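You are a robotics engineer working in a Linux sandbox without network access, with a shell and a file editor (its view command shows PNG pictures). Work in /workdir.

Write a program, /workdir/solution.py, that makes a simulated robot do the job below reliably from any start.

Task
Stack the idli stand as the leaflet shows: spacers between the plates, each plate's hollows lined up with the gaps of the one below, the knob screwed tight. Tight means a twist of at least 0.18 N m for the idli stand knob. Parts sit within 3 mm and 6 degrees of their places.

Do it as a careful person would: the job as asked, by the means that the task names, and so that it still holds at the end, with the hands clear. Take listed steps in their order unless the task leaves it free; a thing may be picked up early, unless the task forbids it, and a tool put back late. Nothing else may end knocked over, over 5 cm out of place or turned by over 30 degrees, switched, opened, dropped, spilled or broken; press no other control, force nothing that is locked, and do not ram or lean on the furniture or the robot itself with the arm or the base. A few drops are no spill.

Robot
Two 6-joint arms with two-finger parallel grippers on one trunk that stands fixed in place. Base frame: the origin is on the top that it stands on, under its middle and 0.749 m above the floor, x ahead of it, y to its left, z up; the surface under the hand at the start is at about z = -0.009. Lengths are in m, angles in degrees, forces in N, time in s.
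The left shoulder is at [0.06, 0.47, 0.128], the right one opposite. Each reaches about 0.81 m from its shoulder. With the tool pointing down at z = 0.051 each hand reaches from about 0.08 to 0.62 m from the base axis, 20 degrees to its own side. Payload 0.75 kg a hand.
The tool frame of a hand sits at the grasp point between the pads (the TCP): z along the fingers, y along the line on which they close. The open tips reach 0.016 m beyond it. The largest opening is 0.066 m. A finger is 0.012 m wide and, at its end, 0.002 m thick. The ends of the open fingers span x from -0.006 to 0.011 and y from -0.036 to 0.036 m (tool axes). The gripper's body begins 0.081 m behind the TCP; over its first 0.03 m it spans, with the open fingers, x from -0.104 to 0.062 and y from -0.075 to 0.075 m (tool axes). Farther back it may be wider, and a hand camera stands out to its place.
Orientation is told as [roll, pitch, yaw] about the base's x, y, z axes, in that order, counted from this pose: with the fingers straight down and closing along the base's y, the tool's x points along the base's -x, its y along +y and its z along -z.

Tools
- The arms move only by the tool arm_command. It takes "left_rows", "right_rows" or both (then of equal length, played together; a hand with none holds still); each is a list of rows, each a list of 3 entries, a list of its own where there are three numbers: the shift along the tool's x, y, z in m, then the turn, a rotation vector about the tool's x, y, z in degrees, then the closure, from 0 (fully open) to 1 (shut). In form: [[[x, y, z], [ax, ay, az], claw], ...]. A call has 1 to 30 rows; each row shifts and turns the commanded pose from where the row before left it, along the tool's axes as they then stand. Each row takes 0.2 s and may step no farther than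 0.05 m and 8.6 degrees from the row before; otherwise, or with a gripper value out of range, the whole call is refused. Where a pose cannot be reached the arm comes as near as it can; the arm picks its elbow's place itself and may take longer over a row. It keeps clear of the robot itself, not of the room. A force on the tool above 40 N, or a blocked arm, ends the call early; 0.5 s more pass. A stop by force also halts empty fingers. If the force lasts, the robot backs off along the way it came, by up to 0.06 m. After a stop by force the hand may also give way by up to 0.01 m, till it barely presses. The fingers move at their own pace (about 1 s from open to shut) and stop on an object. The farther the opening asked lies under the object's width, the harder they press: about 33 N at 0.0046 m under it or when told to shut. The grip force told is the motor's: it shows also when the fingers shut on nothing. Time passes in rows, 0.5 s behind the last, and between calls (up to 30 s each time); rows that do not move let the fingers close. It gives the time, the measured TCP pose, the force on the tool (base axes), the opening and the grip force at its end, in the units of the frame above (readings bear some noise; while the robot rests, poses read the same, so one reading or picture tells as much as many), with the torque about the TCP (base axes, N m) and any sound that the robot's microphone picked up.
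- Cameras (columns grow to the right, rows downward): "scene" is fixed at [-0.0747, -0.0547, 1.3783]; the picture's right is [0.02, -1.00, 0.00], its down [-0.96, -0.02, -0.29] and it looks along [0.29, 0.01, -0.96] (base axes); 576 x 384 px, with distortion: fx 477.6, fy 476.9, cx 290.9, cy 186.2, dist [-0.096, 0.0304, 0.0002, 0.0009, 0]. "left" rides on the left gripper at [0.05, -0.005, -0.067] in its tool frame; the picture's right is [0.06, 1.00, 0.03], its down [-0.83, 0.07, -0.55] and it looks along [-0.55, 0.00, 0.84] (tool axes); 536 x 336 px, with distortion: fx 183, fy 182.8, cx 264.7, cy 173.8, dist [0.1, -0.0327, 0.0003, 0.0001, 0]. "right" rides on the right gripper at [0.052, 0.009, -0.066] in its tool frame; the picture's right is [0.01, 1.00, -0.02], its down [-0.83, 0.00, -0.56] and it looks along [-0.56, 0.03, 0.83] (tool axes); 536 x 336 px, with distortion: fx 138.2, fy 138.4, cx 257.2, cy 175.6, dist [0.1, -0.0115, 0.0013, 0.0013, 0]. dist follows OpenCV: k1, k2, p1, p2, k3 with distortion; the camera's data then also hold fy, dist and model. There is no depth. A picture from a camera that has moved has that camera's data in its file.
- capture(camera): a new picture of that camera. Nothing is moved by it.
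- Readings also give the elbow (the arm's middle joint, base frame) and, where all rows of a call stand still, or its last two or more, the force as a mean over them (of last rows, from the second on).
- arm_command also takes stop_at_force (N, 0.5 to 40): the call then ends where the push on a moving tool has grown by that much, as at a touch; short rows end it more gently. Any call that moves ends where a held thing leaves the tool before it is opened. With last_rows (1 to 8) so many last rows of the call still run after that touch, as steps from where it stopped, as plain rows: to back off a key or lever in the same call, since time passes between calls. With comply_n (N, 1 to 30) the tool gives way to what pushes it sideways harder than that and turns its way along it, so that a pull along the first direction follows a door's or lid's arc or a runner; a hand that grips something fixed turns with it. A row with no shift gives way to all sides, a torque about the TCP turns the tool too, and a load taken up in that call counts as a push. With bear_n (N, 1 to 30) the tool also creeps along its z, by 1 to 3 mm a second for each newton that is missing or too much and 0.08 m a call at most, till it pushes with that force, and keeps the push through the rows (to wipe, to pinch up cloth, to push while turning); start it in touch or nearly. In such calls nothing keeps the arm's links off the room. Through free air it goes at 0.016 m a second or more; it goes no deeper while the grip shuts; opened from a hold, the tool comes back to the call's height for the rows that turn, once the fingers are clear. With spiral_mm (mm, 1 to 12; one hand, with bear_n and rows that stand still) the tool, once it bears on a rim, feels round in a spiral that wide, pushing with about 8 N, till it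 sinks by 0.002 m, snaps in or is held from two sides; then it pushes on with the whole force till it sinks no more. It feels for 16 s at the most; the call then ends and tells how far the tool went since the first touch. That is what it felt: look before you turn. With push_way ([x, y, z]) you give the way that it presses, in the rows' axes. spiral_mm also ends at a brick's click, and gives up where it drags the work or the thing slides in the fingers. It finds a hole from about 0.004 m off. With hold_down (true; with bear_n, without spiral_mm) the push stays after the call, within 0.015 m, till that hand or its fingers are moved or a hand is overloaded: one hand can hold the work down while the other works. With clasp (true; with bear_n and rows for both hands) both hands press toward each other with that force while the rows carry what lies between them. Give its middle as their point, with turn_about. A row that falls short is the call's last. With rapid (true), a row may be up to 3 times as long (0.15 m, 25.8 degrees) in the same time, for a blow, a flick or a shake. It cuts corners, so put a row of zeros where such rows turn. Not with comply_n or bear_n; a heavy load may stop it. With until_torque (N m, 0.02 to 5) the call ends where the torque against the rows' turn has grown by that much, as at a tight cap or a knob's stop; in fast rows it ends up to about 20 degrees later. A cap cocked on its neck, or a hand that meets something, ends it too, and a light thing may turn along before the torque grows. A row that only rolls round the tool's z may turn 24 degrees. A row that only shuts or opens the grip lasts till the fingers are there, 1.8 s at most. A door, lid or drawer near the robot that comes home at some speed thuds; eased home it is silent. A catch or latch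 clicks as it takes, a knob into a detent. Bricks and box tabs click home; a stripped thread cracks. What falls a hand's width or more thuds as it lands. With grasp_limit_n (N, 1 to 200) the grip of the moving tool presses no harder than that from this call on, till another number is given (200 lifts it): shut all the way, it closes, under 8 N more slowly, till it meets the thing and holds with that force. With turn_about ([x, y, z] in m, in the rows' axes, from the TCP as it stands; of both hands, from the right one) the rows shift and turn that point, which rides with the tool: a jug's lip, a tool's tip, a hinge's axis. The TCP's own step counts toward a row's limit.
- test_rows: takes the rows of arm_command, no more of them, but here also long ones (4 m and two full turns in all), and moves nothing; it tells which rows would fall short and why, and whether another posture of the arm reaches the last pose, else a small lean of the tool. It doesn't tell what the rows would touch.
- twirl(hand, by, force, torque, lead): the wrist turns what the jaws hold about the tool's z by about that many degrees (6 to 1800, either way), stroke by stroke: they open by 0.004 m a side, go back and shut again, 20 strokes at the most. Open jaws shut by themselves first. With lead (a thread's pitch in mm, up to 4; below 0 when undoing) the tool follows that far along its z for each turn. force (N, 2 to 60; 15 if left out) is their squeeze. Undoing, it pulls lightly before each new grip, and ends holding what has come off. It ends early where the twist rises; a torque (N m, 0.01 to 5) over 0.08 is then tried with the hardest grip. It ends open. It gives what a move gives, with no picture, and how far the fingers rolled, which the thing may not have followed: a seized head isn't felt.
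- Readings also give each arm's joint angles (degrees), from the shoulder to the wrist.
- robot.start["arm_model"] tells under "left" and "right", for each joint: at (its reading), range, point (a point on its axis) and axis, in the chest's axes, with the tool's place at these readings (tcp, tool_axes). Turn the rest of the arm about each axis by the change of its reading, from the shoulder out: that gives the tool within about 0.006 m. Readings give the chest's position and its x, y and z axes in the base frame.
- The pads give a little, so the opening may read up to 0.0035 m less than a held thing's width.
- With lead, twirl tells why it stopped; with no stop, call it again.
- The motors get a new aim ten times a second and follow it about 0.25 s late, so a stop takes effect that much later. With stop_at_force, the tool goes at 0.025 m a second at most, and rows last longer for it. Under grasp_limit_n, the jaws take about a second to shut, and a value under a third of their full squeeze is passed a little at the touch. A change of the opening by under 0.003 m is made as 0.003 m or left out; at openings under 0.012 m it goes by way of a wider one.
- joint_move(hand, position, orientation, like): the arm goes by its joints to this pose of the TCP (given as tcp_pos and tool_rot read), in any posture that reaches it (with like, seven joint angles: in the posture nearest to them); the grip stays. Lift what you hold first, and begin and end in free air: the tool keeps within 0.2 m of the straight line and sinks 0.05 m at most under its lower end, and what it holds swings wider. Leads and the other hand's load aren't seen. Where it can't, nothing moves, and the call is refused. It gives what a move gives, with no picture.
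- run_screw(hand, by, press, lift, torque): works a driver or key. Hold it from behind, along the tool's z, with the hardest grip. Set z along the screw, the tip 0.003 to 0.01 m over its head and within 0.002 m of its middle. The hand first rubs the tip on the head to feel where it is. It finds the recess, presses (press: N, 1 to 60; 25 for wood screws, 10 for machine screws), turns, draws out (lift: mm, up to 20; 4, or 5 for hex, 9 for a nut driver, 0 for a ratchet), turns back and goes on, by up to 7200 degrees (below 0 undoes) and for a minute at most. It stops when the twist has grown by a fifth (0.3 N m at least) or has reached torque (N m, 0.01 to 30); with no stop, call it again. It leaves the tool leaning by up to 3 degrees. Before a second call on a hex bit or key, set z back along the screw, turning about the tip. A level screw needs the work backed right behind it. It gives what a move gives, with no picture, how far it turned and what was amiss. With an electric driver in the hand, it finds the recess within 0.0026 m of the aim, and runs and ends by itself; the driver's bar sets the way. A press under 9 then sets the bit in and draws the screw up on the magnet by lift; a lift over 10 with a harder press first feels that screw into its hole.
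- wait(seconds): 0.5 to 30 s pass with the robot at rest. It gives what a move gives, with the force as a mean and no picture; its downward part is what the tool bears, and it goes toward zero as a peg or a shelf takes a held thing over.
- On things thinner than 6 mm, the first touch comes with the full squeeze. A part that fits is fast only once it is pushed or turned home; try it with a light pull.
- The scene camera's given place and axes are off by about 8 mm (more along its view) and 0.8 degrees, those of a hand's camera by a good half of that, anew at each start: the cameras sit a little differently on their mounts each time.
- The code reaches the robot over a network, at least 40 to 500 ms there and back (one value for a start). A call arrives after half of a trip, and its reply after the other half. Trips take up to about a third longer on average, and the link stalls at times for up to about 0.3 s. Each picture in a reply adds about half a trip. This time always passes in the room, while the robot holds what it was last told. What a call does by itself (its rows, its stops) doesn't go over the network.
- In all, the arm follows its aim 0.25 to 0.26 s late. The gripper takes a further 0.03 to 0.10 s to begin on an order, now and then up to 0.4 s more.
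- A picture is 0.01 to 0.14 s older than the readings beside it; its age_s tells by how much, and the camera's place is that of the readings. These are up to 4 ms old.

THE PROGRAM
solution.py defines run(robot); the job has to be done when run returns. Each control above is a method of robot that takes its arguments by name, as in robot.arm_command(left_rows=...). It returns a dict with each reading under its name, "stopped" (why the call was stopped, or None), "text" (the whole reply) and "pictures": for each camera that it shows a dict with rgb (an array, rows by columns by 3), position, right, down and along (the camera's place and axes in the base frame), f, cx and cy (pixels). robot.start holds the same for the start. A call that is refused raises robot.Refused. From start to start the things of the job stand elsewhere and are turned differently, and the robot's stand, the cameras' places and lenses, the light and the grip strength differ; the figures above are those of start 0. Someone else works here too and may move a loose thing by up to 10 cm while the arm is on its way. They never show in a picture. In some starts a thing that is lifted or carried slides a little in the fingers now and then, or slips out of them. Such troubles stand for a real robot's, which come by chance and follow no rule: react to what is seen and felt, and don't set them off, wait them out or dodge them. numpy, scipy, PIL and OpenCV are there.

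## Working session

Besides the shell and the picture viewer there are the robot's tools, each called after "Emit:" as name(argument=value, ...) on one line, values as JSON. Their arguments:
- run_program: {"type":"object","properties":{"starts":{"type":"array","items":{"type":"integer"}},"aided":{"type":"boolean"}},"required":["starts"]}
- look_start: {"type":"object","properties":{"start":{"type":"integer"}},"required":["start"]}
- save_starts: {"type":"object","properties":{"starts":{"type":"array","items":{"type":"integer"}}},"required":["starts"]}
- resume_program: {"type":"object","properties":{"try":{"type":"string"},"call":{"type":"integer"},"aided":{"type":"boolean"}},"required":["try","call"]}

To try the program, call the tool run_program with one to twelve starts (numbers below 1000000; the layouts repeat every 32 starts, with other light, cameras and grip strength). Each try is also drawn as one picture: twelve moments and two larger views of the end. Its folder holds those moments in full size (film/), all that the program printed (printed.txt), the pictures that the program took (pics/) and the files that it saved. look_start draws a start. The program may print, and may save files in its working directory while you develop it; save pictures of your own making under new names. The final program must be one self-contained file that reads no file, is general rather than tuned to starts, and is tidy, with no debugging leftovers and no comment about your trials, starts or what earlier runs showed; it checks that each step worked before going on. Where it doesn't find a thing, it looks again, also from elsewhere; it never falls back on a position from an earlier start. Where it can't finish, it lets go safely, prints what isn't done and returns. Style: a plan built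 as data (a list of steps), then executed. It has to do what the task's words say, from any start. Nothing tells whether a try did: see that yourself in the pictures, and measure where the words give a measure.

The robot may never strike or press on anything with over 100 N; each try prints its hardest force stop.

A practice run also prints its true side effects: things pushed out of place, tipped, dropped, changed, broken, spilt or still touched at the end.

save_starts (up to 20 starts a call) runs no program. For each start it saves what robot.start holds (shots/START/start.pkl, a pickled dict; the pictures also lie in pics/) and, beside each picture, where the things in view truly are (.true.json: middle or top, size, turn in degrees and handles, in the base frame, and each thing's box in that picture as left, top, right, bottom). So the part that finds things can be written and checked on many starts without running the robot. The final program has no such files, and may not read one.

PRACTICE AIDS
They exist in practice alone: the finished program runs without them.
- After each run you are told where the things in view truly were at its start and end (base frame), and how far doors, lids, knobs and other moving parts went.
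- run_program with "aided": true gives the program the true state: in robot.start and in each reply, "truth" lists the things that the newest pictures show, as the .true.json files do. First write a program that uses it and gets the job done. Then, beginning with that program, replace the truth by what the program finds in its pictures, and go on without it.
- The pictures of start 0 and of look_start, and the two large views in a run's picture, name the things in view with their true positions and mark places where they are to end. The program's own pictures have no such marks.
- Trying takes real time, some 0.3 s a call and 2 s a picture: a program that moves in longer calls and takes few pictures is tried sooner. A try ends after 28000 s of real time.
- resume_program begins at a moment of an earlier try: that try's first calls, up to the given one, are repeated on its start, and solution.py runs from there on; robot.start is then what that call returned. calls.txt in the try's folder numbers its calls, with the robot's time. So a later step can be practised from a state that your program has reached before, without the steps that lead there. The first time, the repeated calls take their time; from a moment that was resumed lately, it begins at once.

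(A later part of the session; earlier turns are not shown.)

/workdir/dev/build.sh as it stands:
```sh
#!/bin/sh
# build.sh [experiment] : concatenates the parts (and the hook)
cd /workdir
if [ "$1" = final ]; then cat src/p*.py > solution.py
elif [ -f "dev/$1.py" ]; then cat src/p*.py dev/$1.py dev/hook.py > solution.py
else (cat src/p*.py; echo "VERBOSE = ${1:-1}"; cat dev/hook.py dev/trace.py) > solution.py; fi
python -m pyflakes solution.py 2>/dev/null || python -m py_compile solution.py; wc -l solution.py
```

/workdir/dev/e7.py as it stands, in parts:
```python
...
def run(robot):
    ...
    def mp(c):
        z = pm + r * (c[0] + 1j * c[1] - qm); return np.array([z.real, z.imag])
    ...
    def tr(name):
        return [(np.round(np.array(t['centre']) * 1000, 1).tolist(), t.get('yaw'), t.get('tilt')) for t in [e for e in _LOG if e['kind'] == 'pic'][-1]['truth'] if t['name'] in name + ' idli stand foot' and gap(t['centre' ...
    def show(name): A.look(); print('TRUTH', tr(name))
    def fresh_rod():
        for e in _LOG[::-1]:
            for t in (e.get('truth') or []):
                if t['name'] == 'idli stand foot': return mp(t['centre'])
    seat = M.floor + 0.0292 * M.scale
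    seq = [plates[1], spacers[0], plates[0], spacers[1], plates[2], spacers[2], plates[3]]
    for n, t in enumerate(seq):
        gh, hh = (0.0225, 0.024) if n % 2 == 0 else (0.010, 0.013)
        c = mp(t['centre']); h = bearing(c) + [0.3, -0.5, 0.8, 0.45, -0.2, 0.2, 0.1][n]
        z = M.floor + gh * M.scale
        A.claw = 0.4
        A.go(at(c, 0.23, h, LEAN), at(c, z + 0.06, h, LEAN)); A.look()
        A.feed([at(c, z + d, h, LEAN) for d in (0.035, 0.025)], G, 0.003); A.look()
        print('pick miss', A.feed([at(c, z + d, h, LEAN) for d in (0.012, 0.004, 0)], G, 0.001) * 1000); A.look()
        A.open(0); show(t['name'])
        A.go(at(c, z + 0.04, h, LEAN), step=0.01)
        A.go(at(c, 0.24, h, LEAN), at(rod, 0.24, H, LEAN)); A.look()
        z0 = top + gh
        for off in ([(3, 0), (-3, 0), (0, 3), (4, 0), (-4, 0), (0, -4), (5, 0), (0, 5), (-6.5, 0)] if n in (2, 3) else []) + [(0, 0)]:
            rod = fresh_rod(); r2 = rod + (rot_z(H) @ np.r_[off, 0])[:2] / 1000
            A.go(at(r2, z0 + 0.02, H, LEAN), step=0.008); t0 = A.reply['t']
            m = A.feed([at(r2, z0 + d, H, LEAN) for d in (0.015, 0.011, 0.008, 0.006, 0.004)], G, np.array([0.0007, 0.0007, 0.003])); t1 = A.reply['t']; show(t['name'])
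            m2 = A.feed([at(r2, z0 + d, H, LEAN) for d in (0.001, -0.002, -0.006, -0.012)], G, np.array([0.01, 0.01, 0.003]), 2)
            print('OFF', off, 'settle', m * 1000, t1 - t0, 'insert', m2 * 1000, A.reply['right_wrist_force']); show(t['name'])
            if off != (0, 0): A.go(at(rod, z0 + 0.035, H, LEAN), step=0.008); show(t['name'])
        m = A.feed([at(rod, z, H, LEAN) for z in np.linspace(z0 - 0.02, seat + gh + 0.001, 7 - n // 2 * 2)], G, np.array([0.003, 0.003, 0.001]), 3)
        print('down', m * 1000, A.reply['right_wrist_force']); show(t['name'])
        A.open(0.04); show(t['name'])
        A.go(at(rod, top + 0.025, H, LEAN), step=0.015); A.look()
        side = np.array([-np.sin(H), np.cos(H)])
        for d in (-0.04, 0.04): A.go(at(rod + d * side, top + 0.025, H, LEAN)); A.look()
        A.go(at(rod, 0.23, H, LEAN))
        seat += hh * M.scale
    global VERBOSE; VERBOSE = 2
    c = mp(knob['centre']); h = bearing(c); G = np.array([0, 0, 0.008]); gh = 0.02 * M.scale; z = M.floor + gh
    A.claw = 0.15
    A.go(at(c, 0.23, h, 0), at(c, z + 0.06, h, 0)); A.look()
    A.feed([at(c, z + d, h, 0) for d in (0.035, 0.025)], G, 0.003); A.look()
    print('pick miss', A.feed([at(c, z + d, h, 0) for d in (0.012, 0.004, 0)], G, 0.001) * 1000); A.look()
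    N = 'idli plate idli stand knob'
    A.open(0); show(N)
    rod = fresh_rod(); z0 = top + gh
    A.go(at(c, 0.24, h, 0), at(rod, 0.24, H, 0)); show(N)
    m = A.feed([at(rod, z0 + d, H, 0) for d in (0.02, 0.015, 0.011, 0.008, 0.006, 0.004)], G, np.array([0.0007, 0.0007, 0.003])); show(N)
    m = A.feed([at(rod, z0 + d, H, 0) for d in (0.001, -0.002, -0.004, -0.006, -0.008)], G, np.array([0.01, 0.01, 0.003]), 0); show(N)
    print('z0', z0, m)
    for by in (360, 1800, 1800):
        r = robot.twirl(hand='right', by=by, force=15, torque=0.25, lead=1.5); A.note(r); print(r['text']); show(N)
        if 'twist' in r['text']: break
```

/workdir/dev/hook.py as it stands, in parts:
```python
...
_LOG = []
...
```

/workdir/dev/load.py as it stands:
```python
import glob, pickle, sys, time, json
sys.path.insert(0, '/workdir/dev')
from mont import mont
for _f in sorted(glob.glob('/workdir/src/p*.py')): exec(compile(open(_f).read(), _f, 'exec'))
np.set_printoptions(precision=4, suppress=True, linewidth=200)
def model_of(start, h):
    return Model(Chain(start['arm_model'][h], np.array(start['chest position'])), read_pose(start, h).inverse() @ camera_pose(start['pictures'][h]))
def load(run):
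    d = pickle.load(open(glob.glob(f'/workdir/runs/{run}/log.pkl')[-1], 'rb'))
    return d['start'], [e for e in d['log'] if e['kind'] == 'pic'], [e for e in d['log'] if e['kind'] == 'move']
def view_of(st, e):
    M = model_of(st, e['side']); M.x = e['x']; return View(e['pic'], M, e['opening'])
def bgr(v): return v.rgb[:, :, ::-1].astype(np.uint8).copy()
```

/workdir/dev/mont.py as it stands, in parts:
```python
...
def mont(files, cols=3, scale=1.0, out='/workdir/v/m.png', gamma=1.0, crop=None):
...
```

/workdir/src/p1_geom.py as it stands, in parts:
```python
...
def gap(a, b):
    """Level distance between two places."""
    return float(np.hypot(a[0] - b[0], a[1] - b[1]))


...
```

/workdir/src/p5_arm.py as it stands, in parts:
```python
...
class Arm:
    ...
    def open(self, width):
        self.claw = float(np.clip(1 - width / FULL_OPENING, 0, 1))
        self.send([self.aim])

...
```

```bash
cd /workdir && cat > dev/pp.sh <<'EOF'
#!/bin/sh
# compact print of a run's output
awk '/^   \[pic/{printf "%s ", $2; next}{print}' /workdir/runs/$1/printed.txt | sed 's/\.0\([],]\)/\1/g' | cut -c1-${2:-200}
EOF
chmod +x dev/pp.sh; dev/pp.sh 010_start18 | sed -n '7,75p'; echo; dev/pp.sh 010_start8 | grep -v '^left_\|^right_\|^chest' | sed -n '7,150p'
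```

```text
7] plates 1 0.7346379551198341 0.00451489640443667 0.9840542379111035
map [0.1614 0.7763 2.0201] 0.6699475524935002
8] 9] pick miss [-0.3502  0.7697  0.1864]
10] 11] TRUTH [([389, -340, 14], -56, 0)]
12] 13] TRUTH [([275, -186, 194], -46, 1), ([274, -186, 90], -88, 0)]
OFF (0, 0) settle [ 0.1381 -0.5636  0.1291] 4.399999999999999 insert [ 1.0829 -0.3832  0.0213] [-2.3, 1.6, 1.7]
14] TRUTH [([275, -186, 178], -46, 1), ([274, -186, 90], -88, 0)]
down [-0.7162  0.2813  0.7935] [0.5, 1.3, 2.7]
15] TRUTH [([276, -187, 44], -46, 1), ([276, -187, 90], -88, 0)]
16] TRUTH [([275, -186, 43], -46, 0), ([276, -186, 90], -88, 0)]
17] 18] 19] 20] 21] pick miss [0.5317 0.1042 0.1465]
22] 23] TRUTH [([184, -308, 9], -39, 0)]
24] 25] TRUTH [([277, -188, 189], -11, 1), ([276, -186, 90], -88, 0)]
OFF (0, 0) settle [0.4622 0.4206 1.2107] 6.1000000000000085 insert [ 1.0012 -0.8675 -0.9686] [-0.8, 0.5, 2]
26] TRUTH [([276, -186, 175], -11, 1), ([276, -186, 90], -88, 0)]
down [ 0.1469 -0.4384 -0.1149] [-2.8, 3, 5]
27] TRUTH [([277, -187, 64], -10, 1), ([276, -187, 90], -88, 0)]
28] TRUTH [([276, -187, 61], -12, 0), ([276, -186, 90], -88, 0)]
29] 30] 31] 32] 33] pick miss [-0.3092 -0.5434 -1.0803]
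34] 35] TRUTH [([254, -494, 14], 4, 0)]
36] 37] TRUTH [([276, -187, 43], -46, 0), ([278, -186, 194], 16, 1), ([276, -186, 90], -88, 0)]
OFF (3, 0) settle [ 0.3174  0.0554 -0.5882] 4.600000000000023 insert [ 0.613  -0.3097 -0.2361] [0.2, 1, 1.3]
38] TRUTH [([276, -187, 43], -46, 0), ([277, -186, 178], 14, 7), ([276, -187, 90], -88, 0)]
39] TRUTH [([276, -187, 43], -46, 0), ([276, -186, 221], 10, 7), ([276, -187, 90], -88, 0)]
40] TRUTH [([276, -187, 43], -46, 0), ([275, -192, 193], 10, 6), ([276, -187, 90], -88, 0)]
OFF (-3, 0) settle [-0.0361  0.2739 -0.3597] 5.200000000000017 insert [ -2.5542  -1.7764 -13.1372] [0.3, -1.3, 12.3]
41] TRUTH [([276, -187, 43], -46, 0), ([277, -190, 190], 10, 4), ([276, -186, 90], -88, 0)]
42] TRUTH [([276, -187, 43], -46, 0), ([277, -189, 227], 9, 2), ([276, -187, 90], -88, 0)]
43] TRUTH [([276, -187, 43], -46, 0), ([275, -187, 188], 7, 2), ([276, -187, 90], -88, 0)]
OFF (0, 3) settle [ 0.1485  0.4793 -0.3597] 4.5 insert [-0.3176 -0.1226 -0.6376] [2.4, -0.8, 2.9]
44] TRUTH [([275, -187, 43], -46, 0), ([275, -187, 172], 7, 4), ([276, -187, 90], -88, 0)]
45] TRUTH [([275, -187, 43], -46, 0), ([276, -185, 218], 8, 3), ([276, -187, 90], -88, 0)]
46] TRUTH [([275, -187, 43], -46, 0), ([281, -185, 190], 7, 1), ([275, -187, 90], -88, 0)]
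OFF (4, 0) settle [-1.9235 -0.2811 -2.6425] 6.400000000000006 insert [ -1.6061   0.0585 -18.8156] [5.7, 1, 11.9]
47] TRUTH [([275, -187, 43], -46, 0), ([281, -185, 190], 7, 1), ([275, -187, 90], -88, 0)]
48] TRUTH [([275, -187, 43], -46, 0), ([276, -187, 221], 8, 3), ([275, -187, 90], -88, 0)]
      r t 201.0 [ 271.  -189.6  218.1] trail [-0.7   0.02  2.08  1.31 -1.48 -0.95] F [0.2, 0.9, 1.7] op 0.0 26.1 stopped in row 1 (right hand): the held thing left the tool; the commanded pose is now 
Traceback (most recent call last):
  File "solution.py", line 711, in run
    _run(robot)
    ~~~~^^^^^^^
  File "solution.py", line 660, in run
    m = A.feed([at(r2, z0 + d, H, LEAN) for d in (0.015, 0.011, 0.008, 0.006, 0.004)], G, np.array([0.0007, 0.0007, 0.003])); t1 = A.reply['t']; show(t['name'])
  File "solution.py", line 587, in feed
    self.go(station.shifted(lead), step=0.006)
    ~~~~~~~^^^^^^^^^^^^^^^^^^^^^^^^^^^^^^^^^^^
  File "solution.py", line 579, in go
    self.send([self.chain.forward(self.model.joints(pose)) for pose in path[1:]])
    ~~~~~~~~~^^^^^^^^^^^^^^^^^^^^^^^^^^^^^^^^^^^^^^^^^^^^^^^^^^^^^^^^^^^^^^^^^^^^
  File "solution.py", line 561, in send
    raise Trouble('the %s arm stopped: %s' % (self.side, self.reply['stopped']))
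<run_path>.Trouble: the right arm stopped: stopped in row 1 (right hand): the held thing left the tool; the commanded pose is now the measured one


7] plates 1 0.6958345542530683 0.005522952038173781 1.0012745958923333
map [0.2292 0.3886 0.2743] -1.5636811776054222
8] 9] pick miss [0.1877 2.2335 0.0739]
10] 11] TRUTH [([393, -335, 18], -101, 0)]
12] 13] TRUTH [([282, -169, 200], -86, 1), ([280, -171, 95], -89, 0)]
OFF (0, 0) settle [-0.058  -0.4951  0.3063] 4.600000000000001 insert [0.0212 1.0835 0.5293] [-2.4, 1.4, 2.4]
14] TRUTH [([281, -171, 184], -84, 4), ([280, -171, 95], -89, 0)]
down [ 0.4304 -0.3613  1.3269] [-2.2, 1.1, 1.1]
15] TRUTH [([281, -169, 47], -84, 3), ([281, -169, 95], -90, 0)]
16] TRUTH [([281, -170, 46], -84, 0), ([281, -169, 95], -90, 0)]
17] 18] 19] 20] 21] pick miss [-0.0144  0.4604 -0.1336]
22] 23] TRUTH [([221, -282, 13], 170, 0)]
24] 25] TRUTH [([282, -169, 193], -156, 0), ([281, -169, 95], -90, 0)]
OFF (0, 0) settle [-0.5238 -0.2305  0.906 ] 4.099999999999994 insert [-0.2716  0.1516 -0.6082] [0.7, -0.6, 2.9]
26] TRUTH [([282, -169, 179], -156, 0), ([281, -170, 95], -90, 0)]
down [-0.2519  0.0298 -0.1458] [0.2, -1.8, 3.2]
27] TRUTH [([282, -169, 66], -156, 0), ([281, -170, 95], -90, 0)]
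28] TRUTH [([282, -169, 65], -156, 0), ([281, -170, 95], -90, 0)]
29] 30] 31] 32] 33] pick miss [ 0.2365 -0.2773  0.4265]
34] 35] TRUTH [([255, -481, 17], -44, 0)]
36] 37] TRUTH [([282, -170, 46], -84, 0), ([285, -166, 200], -31, 1), ([281, -170, 95], -90, 0)]
OFF (3, 0) settle [ 0.101  -0.0447  0.3993] 4.199999999999989 insert [ -2.2428  -2.9919 -10.4078] [3.5, 3.7, 15]
38] TRUTH [([282, -170, 46], -84, 0), ([287, -164, 195], -29, 8), ([281, -170, 95], -90, 0)]
39] TRUTH [([281, -170, 46], -83, 0), ([281, -171, 220], -30, 13), ([281, -170, 95], -90, 0)]
40] TRUTH [([281, -170, 46], -83, 0), ([280, -172, 202], -29, 12), ([281, -170, 95], -90, 0)]
OFF (-3, 0) settle [ 0.0666 -0.4811 -1.3356] 3.9000000000000057 insert [ 0.0027 -1.1512 -0.5444] [-0.4, 2.3, 3.1]
41] TRUTH [([280, -172, 47], -83, 1), ([280, -171, 186], -29, 11), ([280, -171, 95], -89, 1)]
42] TRUTH [([279, -173, 46], -83, 0), ([281, -172, 221], -28, 9), ([280, -173, 95], -89, 0)]
43] TRUTH [([279, -173, 46], -83, 0), ([279, -171, 201], -28, 8), ([280, -173, 95], -89, 0)]
OFF (0, 3) settle [0.0881 0.3812 0.1825] 4.599999999999994 insert [-1.6751  1.5832 -0.5036] [1.2, -0.8, 2.4]
44] TRUTH [([279, -173, 46], -83, 0), ([281, -172, 185], -28, 8), ([280, -173, 95], -89, 0)]
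45] TRUTH [([279, -173, 46], -83, 0), ([280, -173, 221], -28, 9), ([280, -173, 95], -89, 0)]
46] TRUTH [([279, -173, 46], -83, 0), ([284, -170, 201], -28, 8), ([280, -173, 95], -89, 0)]
OFF (4, 0) settle [ 0.0134  0.555  -0.0965] 4.0 insert [-1.2467 -2.2643 -9.74  ] [0.5, 1.6, 13.8]
47] TRUTH [([279, -173, 46], -83, 0), ([285, -168, 195], -26, 12), ([280, -173, 95], -89, 0)]
48] TRUTH [([280, -174, 46], -84, 0), ([279, -175, 220], -26, 16), ([280, -173, 95], -90, 0)]
49] TRUTH [([280, -174, 46], -84, 0), ([278, -177, 200], -26, 14), ([280, -173, 95], -90, 0)]
OFF (-4, 0) settle [0.2196 0.3526 0.9376] 5.399999999999977 insert [0.7911 3.2619 5.0216] [-2.4, -4.8, -4.9]
50] TRUTH [([279, -175, 48], -83, 2), ([279, -178, 180], -22, 4), ([279, -176, 97], -90, 2)]
51] TRUTH [([280, -174, 46], -84, 0), ([282, -175, 221], -22, 4), ([280, -173, 95], -90, 0)]
52] TRUTH [([280, -174, 46], -84, 0), ([285, -174, 201], -21, 3), ([280, -173, 95], -90, 0)]
OFF (0, -4) settle [-0.1903  0.0096 -0.2233] 3.9000000000000057 insert [ -1.7716  -2.5529 -10.6479] [0.9, -0.6, 17.5]
53] TRUTH [([280, -174, 46], -84, 0), ([287, -172, 196], -21, 4), ([280, -173, 95], -90, 0)]
54] TRUTH [([280, -174, 46], -84, 0), ([280, -175, 222], -21, 8), ([280, -173, 95], -90, 0)]
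55] TRUTH [([280, -174, 46], -84, 0), ([284, -168, 202], -21, 7), ([280, -173, 95], -90, 0)]
OFF (5, 0) settle [-0.0314 -0.0224 -1.1809] 3.8000000000000114 insert [-1.5005 -2.9594 -9.9232] [1, -0.2, 14.9]
56] TRUTH [([280, -174, 46], -84, 0), ([286, -165, 195], -21, 6), ([280, -173, 95], -90, 0)]
57] TRUTH [([280, -174, 46], -83, 0), ([279, -174, 221], -21, 10), ([280, -173, 95], -90, 0)]
58] TRUTH [([280, -174, 46], -83, 0), ([277, -170, 202], -21, 9), ([280, -173, 95], -90, 0)]
OFF (0, 5) settle [ 0.5198 -0.1745 -0.1761] 3.799999999999983 insert [-2.9173  2.243   1.0475] [1.6, -0.6, 3.6]
59] TRUTH [([280, -174, 46], -83, 0), ([280, -172, 184], -21, 8), ([280, -173, 95], -90, 0)]
60] TRUTH [([280, -174, 46], -83, 0), ([281, -173, 221], -21, 9), ([280, -173, 95], -89, 0)]
61] TRUTH [([280, -174, 46], -83, 0), ([277, -178, 201], -21, 8), ([280, -173, 95], -89, 0)]
OFF (-6.5, 0) settle [0.5087 0.427  0.2271] 4.600000000000023 insert [ -1.3842  -2.2128 -11.1062] [-1.3, 1.6, 17.5]
62] TRUTH [([280, -173, 46], -83, 0), ([279, -175, 196], -21, 4), ([280, -173, 95], -89, 0)]
63] TRUTH [([280, -173, 46], -83, 0), ([280, -174, 227], -20, 2), ([280, -173, 95], -89, 0)]
64] TRUTH [([280, -173, 46], -83, 0), ([282, -171, 200], -20, 2), ([280, -173, 95], -89, 0)]
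OFF (0, 0) settle [-0.5413 -0.8214  0.9155] 10.100000000000023 insert [0.9085 1.061  0.5723] [1.3, 1.4, 2.9]
65] TRUTH [([280, -173, 46], -83, 0), ([281, -173, 185], -20, 3), ([280, -173, 95], -89, 0)]
down [-0.7833 -0.4786 -0.3638] [-0.7, 0.5, 2.5]
66] TRUTH [([283, -171, 46], -85, 0), ([283, -171, 86], -20, 3), ([282, -171, 95], -91, 0)]
67] TRUTH [([283, -171, 46], -85, 0), ([282, -171, 84], -20, 0), ([282, -171, 95], -91, 0)]
68] 69] 70] 71] 72] pick miss [ -1.7633  -8.8383 -19.9068]
73] 74] TRUTH [([214, -47, 12], 88, 0)]
75] 76] TRUTH [([283, -171, 65], -157, 0), ([282, -171, 95], -91, 0)]
OFF (3, 0) settle [0.5746 0.2487 0.4179] 5.0 insert [-1.5455 -3.1335 -9.5998] [-2.5, -1.5, 22.4]
77] TRUTH [([284, -170, 66], -157, 1), ([283, -169, 96], -91, 1)]
78] TRUTH [([283, -171, 65], -157, 0), ([282, -171, 95], -91, 0)]
79] TRUTH [([283, -171, 65], -157, 0), ([282, -171, 95], -91, 0)]
OFF (-3, 0) settle [0.5236 0.1371 0.6377] 3.8000000000000114 insert [-1.5453 -2.2611 -8.1049] [-2.7, -1.4, 18.5]
80] TRUTH [([283, -170, 66], -157, 1), ([283, -170, 95], -91, 1)]
81] TRUTH [([283, -171, 65], -157, 0), ([282, -171, 95], -91, 0)]
82] TRUTH [([283, -171, 65], -157, 0), ([282, -171, 95], -91, 0)]
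OFF (0, 3) settle [ 0.1905 -0.5169 -0.181 ] 4.100000000000023 insert [ -3.2476  -3.8041 -10.2378] [-1.9, -1.9, 15.6]
83] TRUTH [([284, -169, 67], -157, 2), ([284, -168, 96], -91, 2)]
84] TRUTH [([283, -171, 65], -157, 0), ([282, -171, 95], -91, 0)]
85] TRUTH [([283, -171, 65], -157, 0), ([282, -171, 95], -91, 0)]
OFF (4, 0) settle [-0.3068  0.2063  0.8635] 7.899999999999977 insert [-2.3533 -2.4683 -9.4827] [-2.4, -1.6, 15.9]
86] TRUTH [([283, -170, 66], -157, 1), ([283, -169, 95], -91, 1)]
87] TRUTH [([283, -171, 65], -157, 0), ([282, -171, 95], -91, 0)]
88] TRUTH [([283, -171, 65], -157, 0), ([282, -171, 95], -91, 0)]
OFF (-4, 0) settle [-0.0171  0.3474 -0.914 ] 3.7999999999999545 insert [-2.3781 -2.1473 -6.9423] [0.3, -3.8, 16.7]
89] TRUTH [([283, -170, 66], -157, 1), ([282, -169, 96], -91, 1)]
90] TRUTH [([282, -170, 65], -157, 0), ([282, -170, 95], -92, 0)]
91] TRUTH [([282, -170, 65], -157, 0), ([282, -170, 95], -92, 0)]
OFF (0, -4) settle [-0.2607 -0.3896 -1.1204] 4.099999999999966 insert [-1.9888  0.2447 -0.6155] [2.1, 1.8, 3.8]
92] TRUTH [([282, -170, 65], -157, 0), ([282, -170, 95], -92, 0)]
93] TRUTH [([282, -170, 65], -157, 0), ([282, -170, 95], -92, 0)]
94] TRUTH [([282, -170, 65], -157, 0), ([282, -170, 95], -92, 0)]
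OFF (5, 0) settle [ 0.2004  0.3813 -0.5967] 4.0 insert [-1.4172 -0.8755 -4.8748] [6, 5.6, 13.4]
95] TRUTH [([282, -171, 65], -157, 0), ([281, -171, 95], -92, 0)]
96] TRUTH [([281, -171, 65], -157, 0), ([280, -170, 95], -91, 0)]
97] TRUTH [([281, -171, 65], -157, 0), ([280, -170, 95], -91, 0)]
OFF (0, 5) settle [-0.322   0.2254 -0.2928] 7.600000000000023 insert [ 1.2641  0.1696 -0.9906] [0, 0.4, 3.9]
98] TRUTH [([281, -171, 65], -157, 0), ([280, -170, 95], -91, 0)]
99] TRUTH [([281, -171, 65], -157, 0), ([280, -170, 95], -91, 0)]
100] TRUTH [([281, -171, 65], -157, 0), ([280, -170, 95], -91, 0)]
OFF (-6.5, 0) settle [-0.0028  0.6012  0.7077] 3.8000000000000114 insert [-1.1155 -1.4502 -5.5103] [-0.8, -3.8, 19.5]
101] TRUTH [([281, -170, 65], -157, 0), ([281, -170, 95], -91, 0)]
102] TRUTH [([281, -171, 65], -157, 0), ([281, -170, 95], -91, 0)]
103] TRUTH [([281, -171, 65], -157, 0), ([281, -170, 95], -91, 0)]
OFF (0, 0) settle [ 0.1839 -0.0888 -0.4496] 4.800000000000011 insert [-2.2899 -3.5913 -9.4192] [-1.7, -2.9, 23.7]
104] TRUTH [([282, -170, 66], -157, 1), ([282, -169, 95], -91, 1)]
down [ -4.479   -6.7595 -86.1902] [-3.1, -3.1, 38.3]
105] TRUTH [([283, -168, 67], -157, 2), ([283, -167, 96], -91, 2)]
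106] TRUTH [([280, -166, 68], -157, 3), ([279, -164, 98], -91, 3)]
107] 108] 109] 110] 111] pick miss [-1.1446  0.4927 -0.0352]
112] 113] TRUTH [([381, -27, 17], 77, 0)]
114] 115] TRUTH [([280, -172, 46], -87, 0), ([281, -172, 202], 91, 1), ([280, -173, 84], -15, 0), ([280, -172, 95], -93, 0)]
OFF (0, 0) settle [ 0.0898 -0.0545 -0.5297] 3.8000000000000114 insert [0.0155 0.2021 2.8966] [0.2, -0.5, 1.7]
116] TRUTH [([280, -172, 46], -87, 0), ([281, -172, 183], 91, 0), ([280, -173, 84], -15, 0), ([280, -172, 95], -93, 0)]
down [-0.4391 -0.0784 -0.1812] [0.3, -0.2, 1.8]
117] TRUTH [([280, -171, 46], -87, 0), ([282, -171, 122], 91, 0), ([281, -172, 84], -15, 0), ([281, -172, 95], -93, 0)]
118] TRUTH [([280, -171, 46], -87, 0), ([281, -172, 108], 91, 0), ([281, -172, 84], -15, 0), ([281, -172, 95], -93, 0)]
119] 120] 121] 122] 123] pick miss [ 0.1301 -0.3833 -0.4043]
124] 125] TRUTH [([229, 13, 12], 1, 0)]
126] 127] TRUTH [([283, -173, 197], -26, 0), ([281, -172, 65], -160, 0), ([281, -172, 95], -93, 0)]
OFF (0, 0) settle [-0.9088  0.8444 -0.4748] 10.299999999999955 insert [ 1.2712 -0.1575  1.2655] [0.9, 3, 2.9]
128] TRUTH [([280, -172, 179], -25, 1), ([281, -172, 65], -160, 0), ([281, -172, 95], -93, 0)]
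down [ 0.5636 -0.0638 -0.0003] [-0.9, 0.9, 2.7]
129] TRUTH [([281, -172, 142], -25, 1), ([281, -172, 65], -160, 0), ([281, -172, 95], -93, 0)]
130] TRUTH [([281, -172, 127], -22, 0), ([281, -172, 65], -160, 0), ([281, -172, 95], -93, 0)]
131] 132] 133] 134] 135] pick miss [-0.5009 -0.4806 -1.2729]
136] 137] TRUTH [([265, 134, 17], 47, 0)]
138] 139] TRUTH [([282, -172, 202], 25, 2), ([280, -172, 46], -87, 0), ([281, -172, 108], 91, 0), ([281, -172, 84], -15, 0), ([281, -172, 95], -93, 0)]
OFF (0, 0) settle [-0.2451 -0.0807 -0.574 ] 4.099999999999909 insert [ 0.1867 -0.5706  0.2168] [-0.3, 0.1, 2.6]
140] TRUTH [([282, -172, 185], 25, 2), ([280, -172, 46], -87, 0), ([281, -172, 108], 91, 0), ([281, -172, 84], -15, 0), ([281, -172, 95], -93, 0)]
down [-0.1848 -0.4426  0.5977] [-0.8, 0.3, 2.2]
141] TRUTH [([282, -172, 177], 25, 2), ([280, -172, 46], -87, 0), ([281, -172, 108], 91, 0), ([281, -172, 84], -15, 0), ([281, -172, 95], -93, 0)]
142] TRUTH [([281, -171, 145], 25, 0), ([280, -171, 46], -87, 0), ([281, -172, 108], 91, 0), ([281, -172, 84], -15, 0), ([281, -172, 95], -93, 0)]
143] 144] 145]       r t 538.3 [ 220.5 -333.    96.2] trail [-0.36  0.96 -0.18  0.76  0.   -0.28] F [-0.8, 0.9, 2.4] op 0.0563 0.1  
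146]       r t 539.9 [ 220.8 -332.4   67. ] trail [-0.09  0.62 -0.27  0.8   0.24 -0.14] F [0.9, 1.3, 2.8] op 0.0563 0.0  
      r t 540.9 [ 220.5 -332.2   58. ] trail [ 0.14  0.54 -0.33  0.72  0.38  0.14] F [1, 0.8, 2.3] op 0.0563 0.1  
147]       r t 542.2 [ 220.7 -331.2   46.6] trail [-0.07  0.69 -0.22  1.04  0.37 -0.75] F [1.5, -1.2, 2.9] op 0.0563 0.1  
      r t 543.1 [ 224.4 -328.    42. ] trail [ 0.04  1.39  0.21  0.96  0.84 -0.99] F [-1.2, -4.9, 12.9] op 0.0563 0.1  
      r t 544.1 [ 226.8 -325.2   38.4] trail [ 0.09  1.69  1.1   0.73  1.64 -0.96] F [-0.2, -2.9, 21.7] op 0.0563 0.1  
pick miss [-7.1757 -7.0324 -4.8929]
148]       r t 545.4 [ 226.8 -325.2   38.3] trail [ 0.09  1.68  1.09  0.73  1.67 -0.96] F [-0.4, 1, 22.6] op 0.029 33.1  
149] TRUTH [([221, -327, 18], 76, 1)]
      r t 549.2 [ 279.7 -183.5  243.1] trail [-0.13  0.81 -1.91  0.73  0.78 -0.8 ] F [-3.7, -4.8, -3.9] op 0.0287 33.3  
150] TRUTH [([281, -171, 145], 21, 0), ([280, -171, 46], -87, 0), ([281, -171, 108], 91, 0), ([281, -172, 84], -15, 0), ([273, -188, 223], 88, 5), ([281, -171, 95], -93, 0)]
      r t 550.3 [ 281.4 -176.   237.3] trail [-0.33  0.65 -0.85  0.7   0.29 -0.44] F [-1.2, -1.4, 0.1] op 0.0287 32.6  
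      r t 551.3 [ 281.1 -176.   226.7] trail [-0.65  0.09 -0.38  0.82  0.08 -0.67] F [1.8, 2.4, 2.1] op 0.0287 33.2  
      r t 552.0 [ 280.1 -177.2  220.7] trail [-0.87 -0.23 -0.57  0.74  0.19 -0.85] F [3.5, 6.1, 2] op 0.0287 32.8  
```

```bash
cd /workdir && cat > dev/pics.py <<'EOF'
exec(open('/workdir/dev/load.py').read())
import argparse
ap = argparse.ArgumentParser(); ap.add_argument('run'); ap.add_argument('k', type=int, nargs='+'); ap.add_argument('-c', type=int, default=3); ap.add_argument('-s', type=float, default=1); ap.add_argument('-g', type=float, default=1); ap.add_argument('--crop', type=lambda s: [int(x) for x in s.split(',')]); ap.add_argument('-t', default=None)
a = ap.parse_args(); st, P, Mv = load(a.run); ims = []
for k in a.k:
    im = P[k]['pic']['rgb'][:, :, ::-1].copy(); o = a.crop or (0, 0)
    cv2.putText(im, str(k), (o[0] + 3, o[1] + 12), 0, 0.45, (0, 255, 255), 1); ims.append(im)
    if a.t: print(k, P[k]['t'], [(t['name'], t['centre'], t['yaw'], t.get('tilt')) for t in P[k]['truth'] or [] if a.t in t['name']])
mont(ims, a.c, a.s, gamma=a.g, crop=a.crop)
EOF
python dev/pics.py 010_start8 20 71 72 73 143 145 146 147 148 149 150 151 -c 4 -s 0.9 -t knob
```

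```text
20 78.6 [('idli stand knob', [0.224, -0.326, 0.018], 67.0, 0)]
71 272.8 [('idli stand knob', [0.229, -0.334, 0.018], 73.0, 0)]
72 275.4 [('idli stand knob', [0.229, -0.334, 0.018], 73.0, 0)]
73 277.8 [('idli stand knob', [0.229, -0.334, 0.018], 73.0, 0)]
143 531.3 [('idli stand knob', [0.229, -0.333, 0.018], 73.0, 0)]
145 534.0 [('idli stand knob', [0.229, -0.333, 0.018], 73.0, 0)]
146 538.3 [('idli stand knob', [0.229, -0.333, 0.018], 73.0, 0)]
147 540.9 [('idli stand knob', [0.229, -0.333, 0.018], 73.0, 0)]
148 544.1 [('idli stand knob', [0.229, -0.333, 0.018], 73.0, 0)]
149 545.4 [('idli stand knob', [0.221, -0.327, 0.018], 76.0, 1)]
150 549.2 [('idli stand knob', [0.273, -0.188, 0.223], 88.0, 5)]
151 560.5 [('idli stand knob', [0.274, -0.182, 0.198], 89.0, 5)]
```

View /workdir/v/m.png

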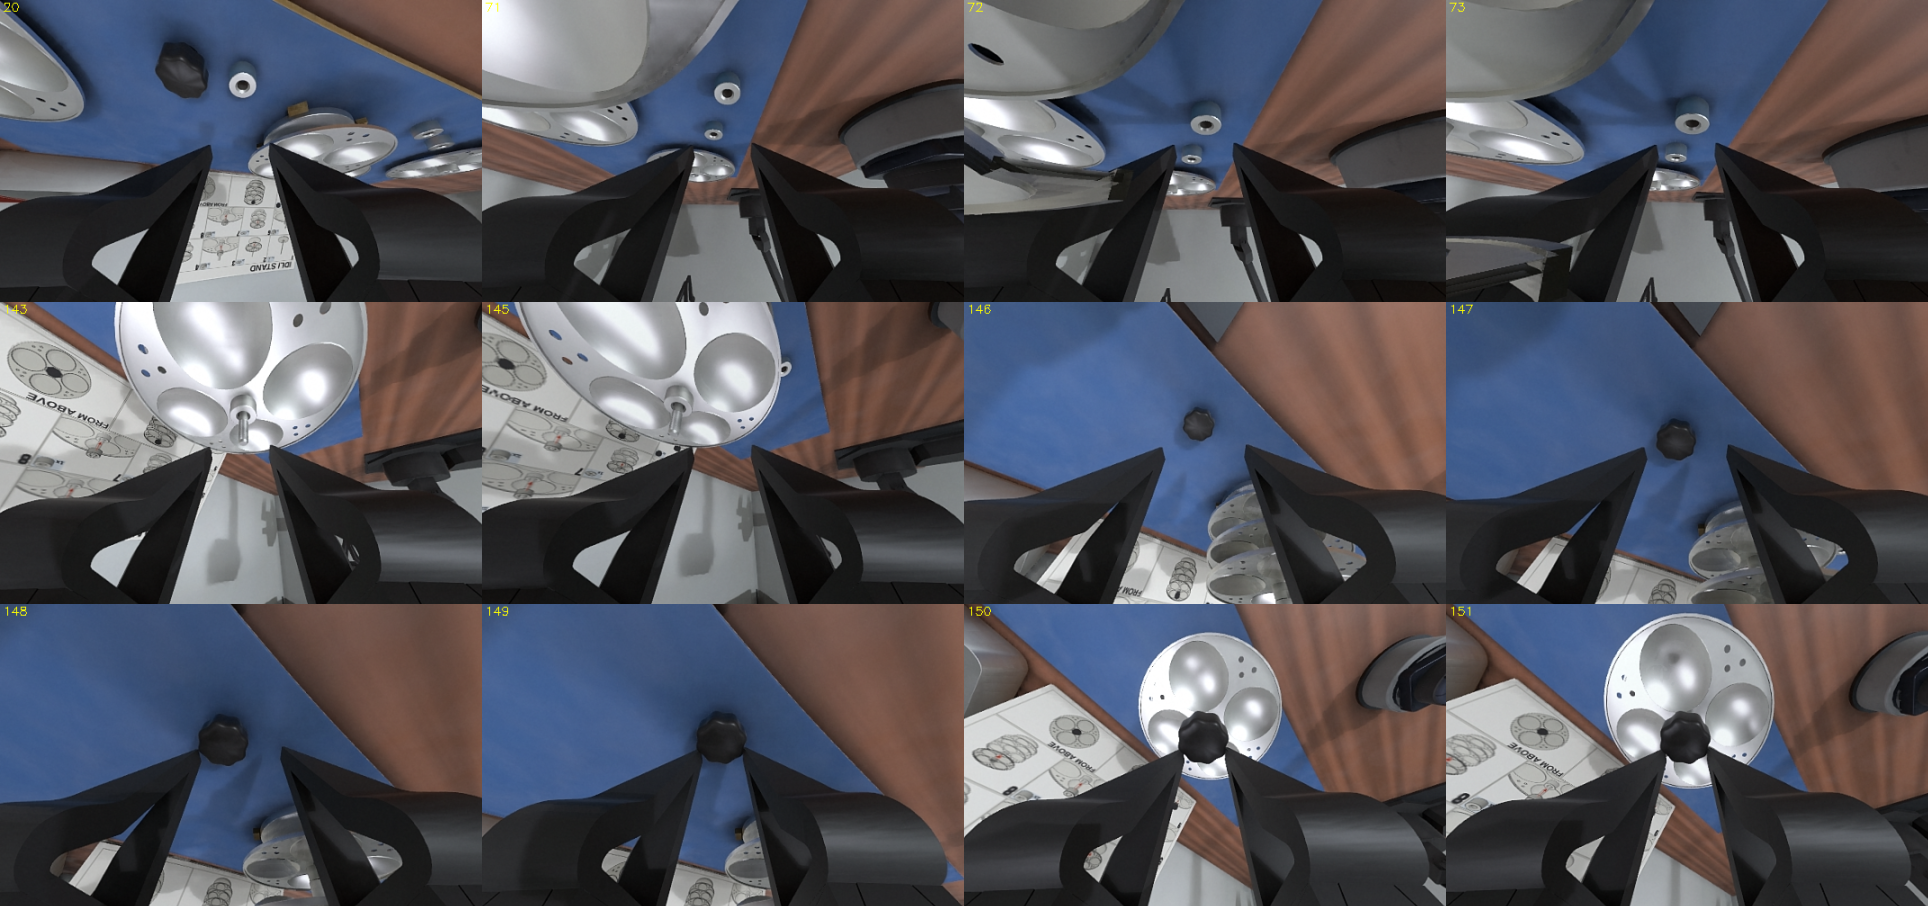

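```bash
cd /workdir && python - <<'EOF'
s=open('dev/e7.py').read()
s=s.replace("if n in (2, 3) else []","if 0 else []")
s=s.replace("seq = [plates[1], spacers[0], plates[0], spacers[1], plates[2], spacers[2], plates[3]]","""def fresh(t):
        for e in _LOG[::-1]:
            for u in (e.get('truth') or []):
                if u['name'] == t['name'] and gap(u['centre'], t['centre']) < 0.025: return mp(u['centre'])
        return mp(t['centre'])
    seq = [plates[2], spacers[1], plates[3], spacers[0], plates[0], spacers[2], plates[1]]""")
s=s.replace("c = mp(t['centre']); h = bearing(c) + [0.3, -0.5, 0.8, 0.45, -0.2, 0.2, 0.1][n]","c = fresh(t); h = bearing(c) + [0.3, -0.4, -0.1, -0.7, -0.7, -0.3, -0.4][n]")
s=s.replace("c = mp(knob['centre'])","c = fresh(knob)")
s=s.replace("print(r['text'])","print(r['text'][r['text'].index('chest axes'):])")
open('dev/e7.py','w').write(s)
EOF
dev/build.sh e7
```

```text
720 solution.py
```

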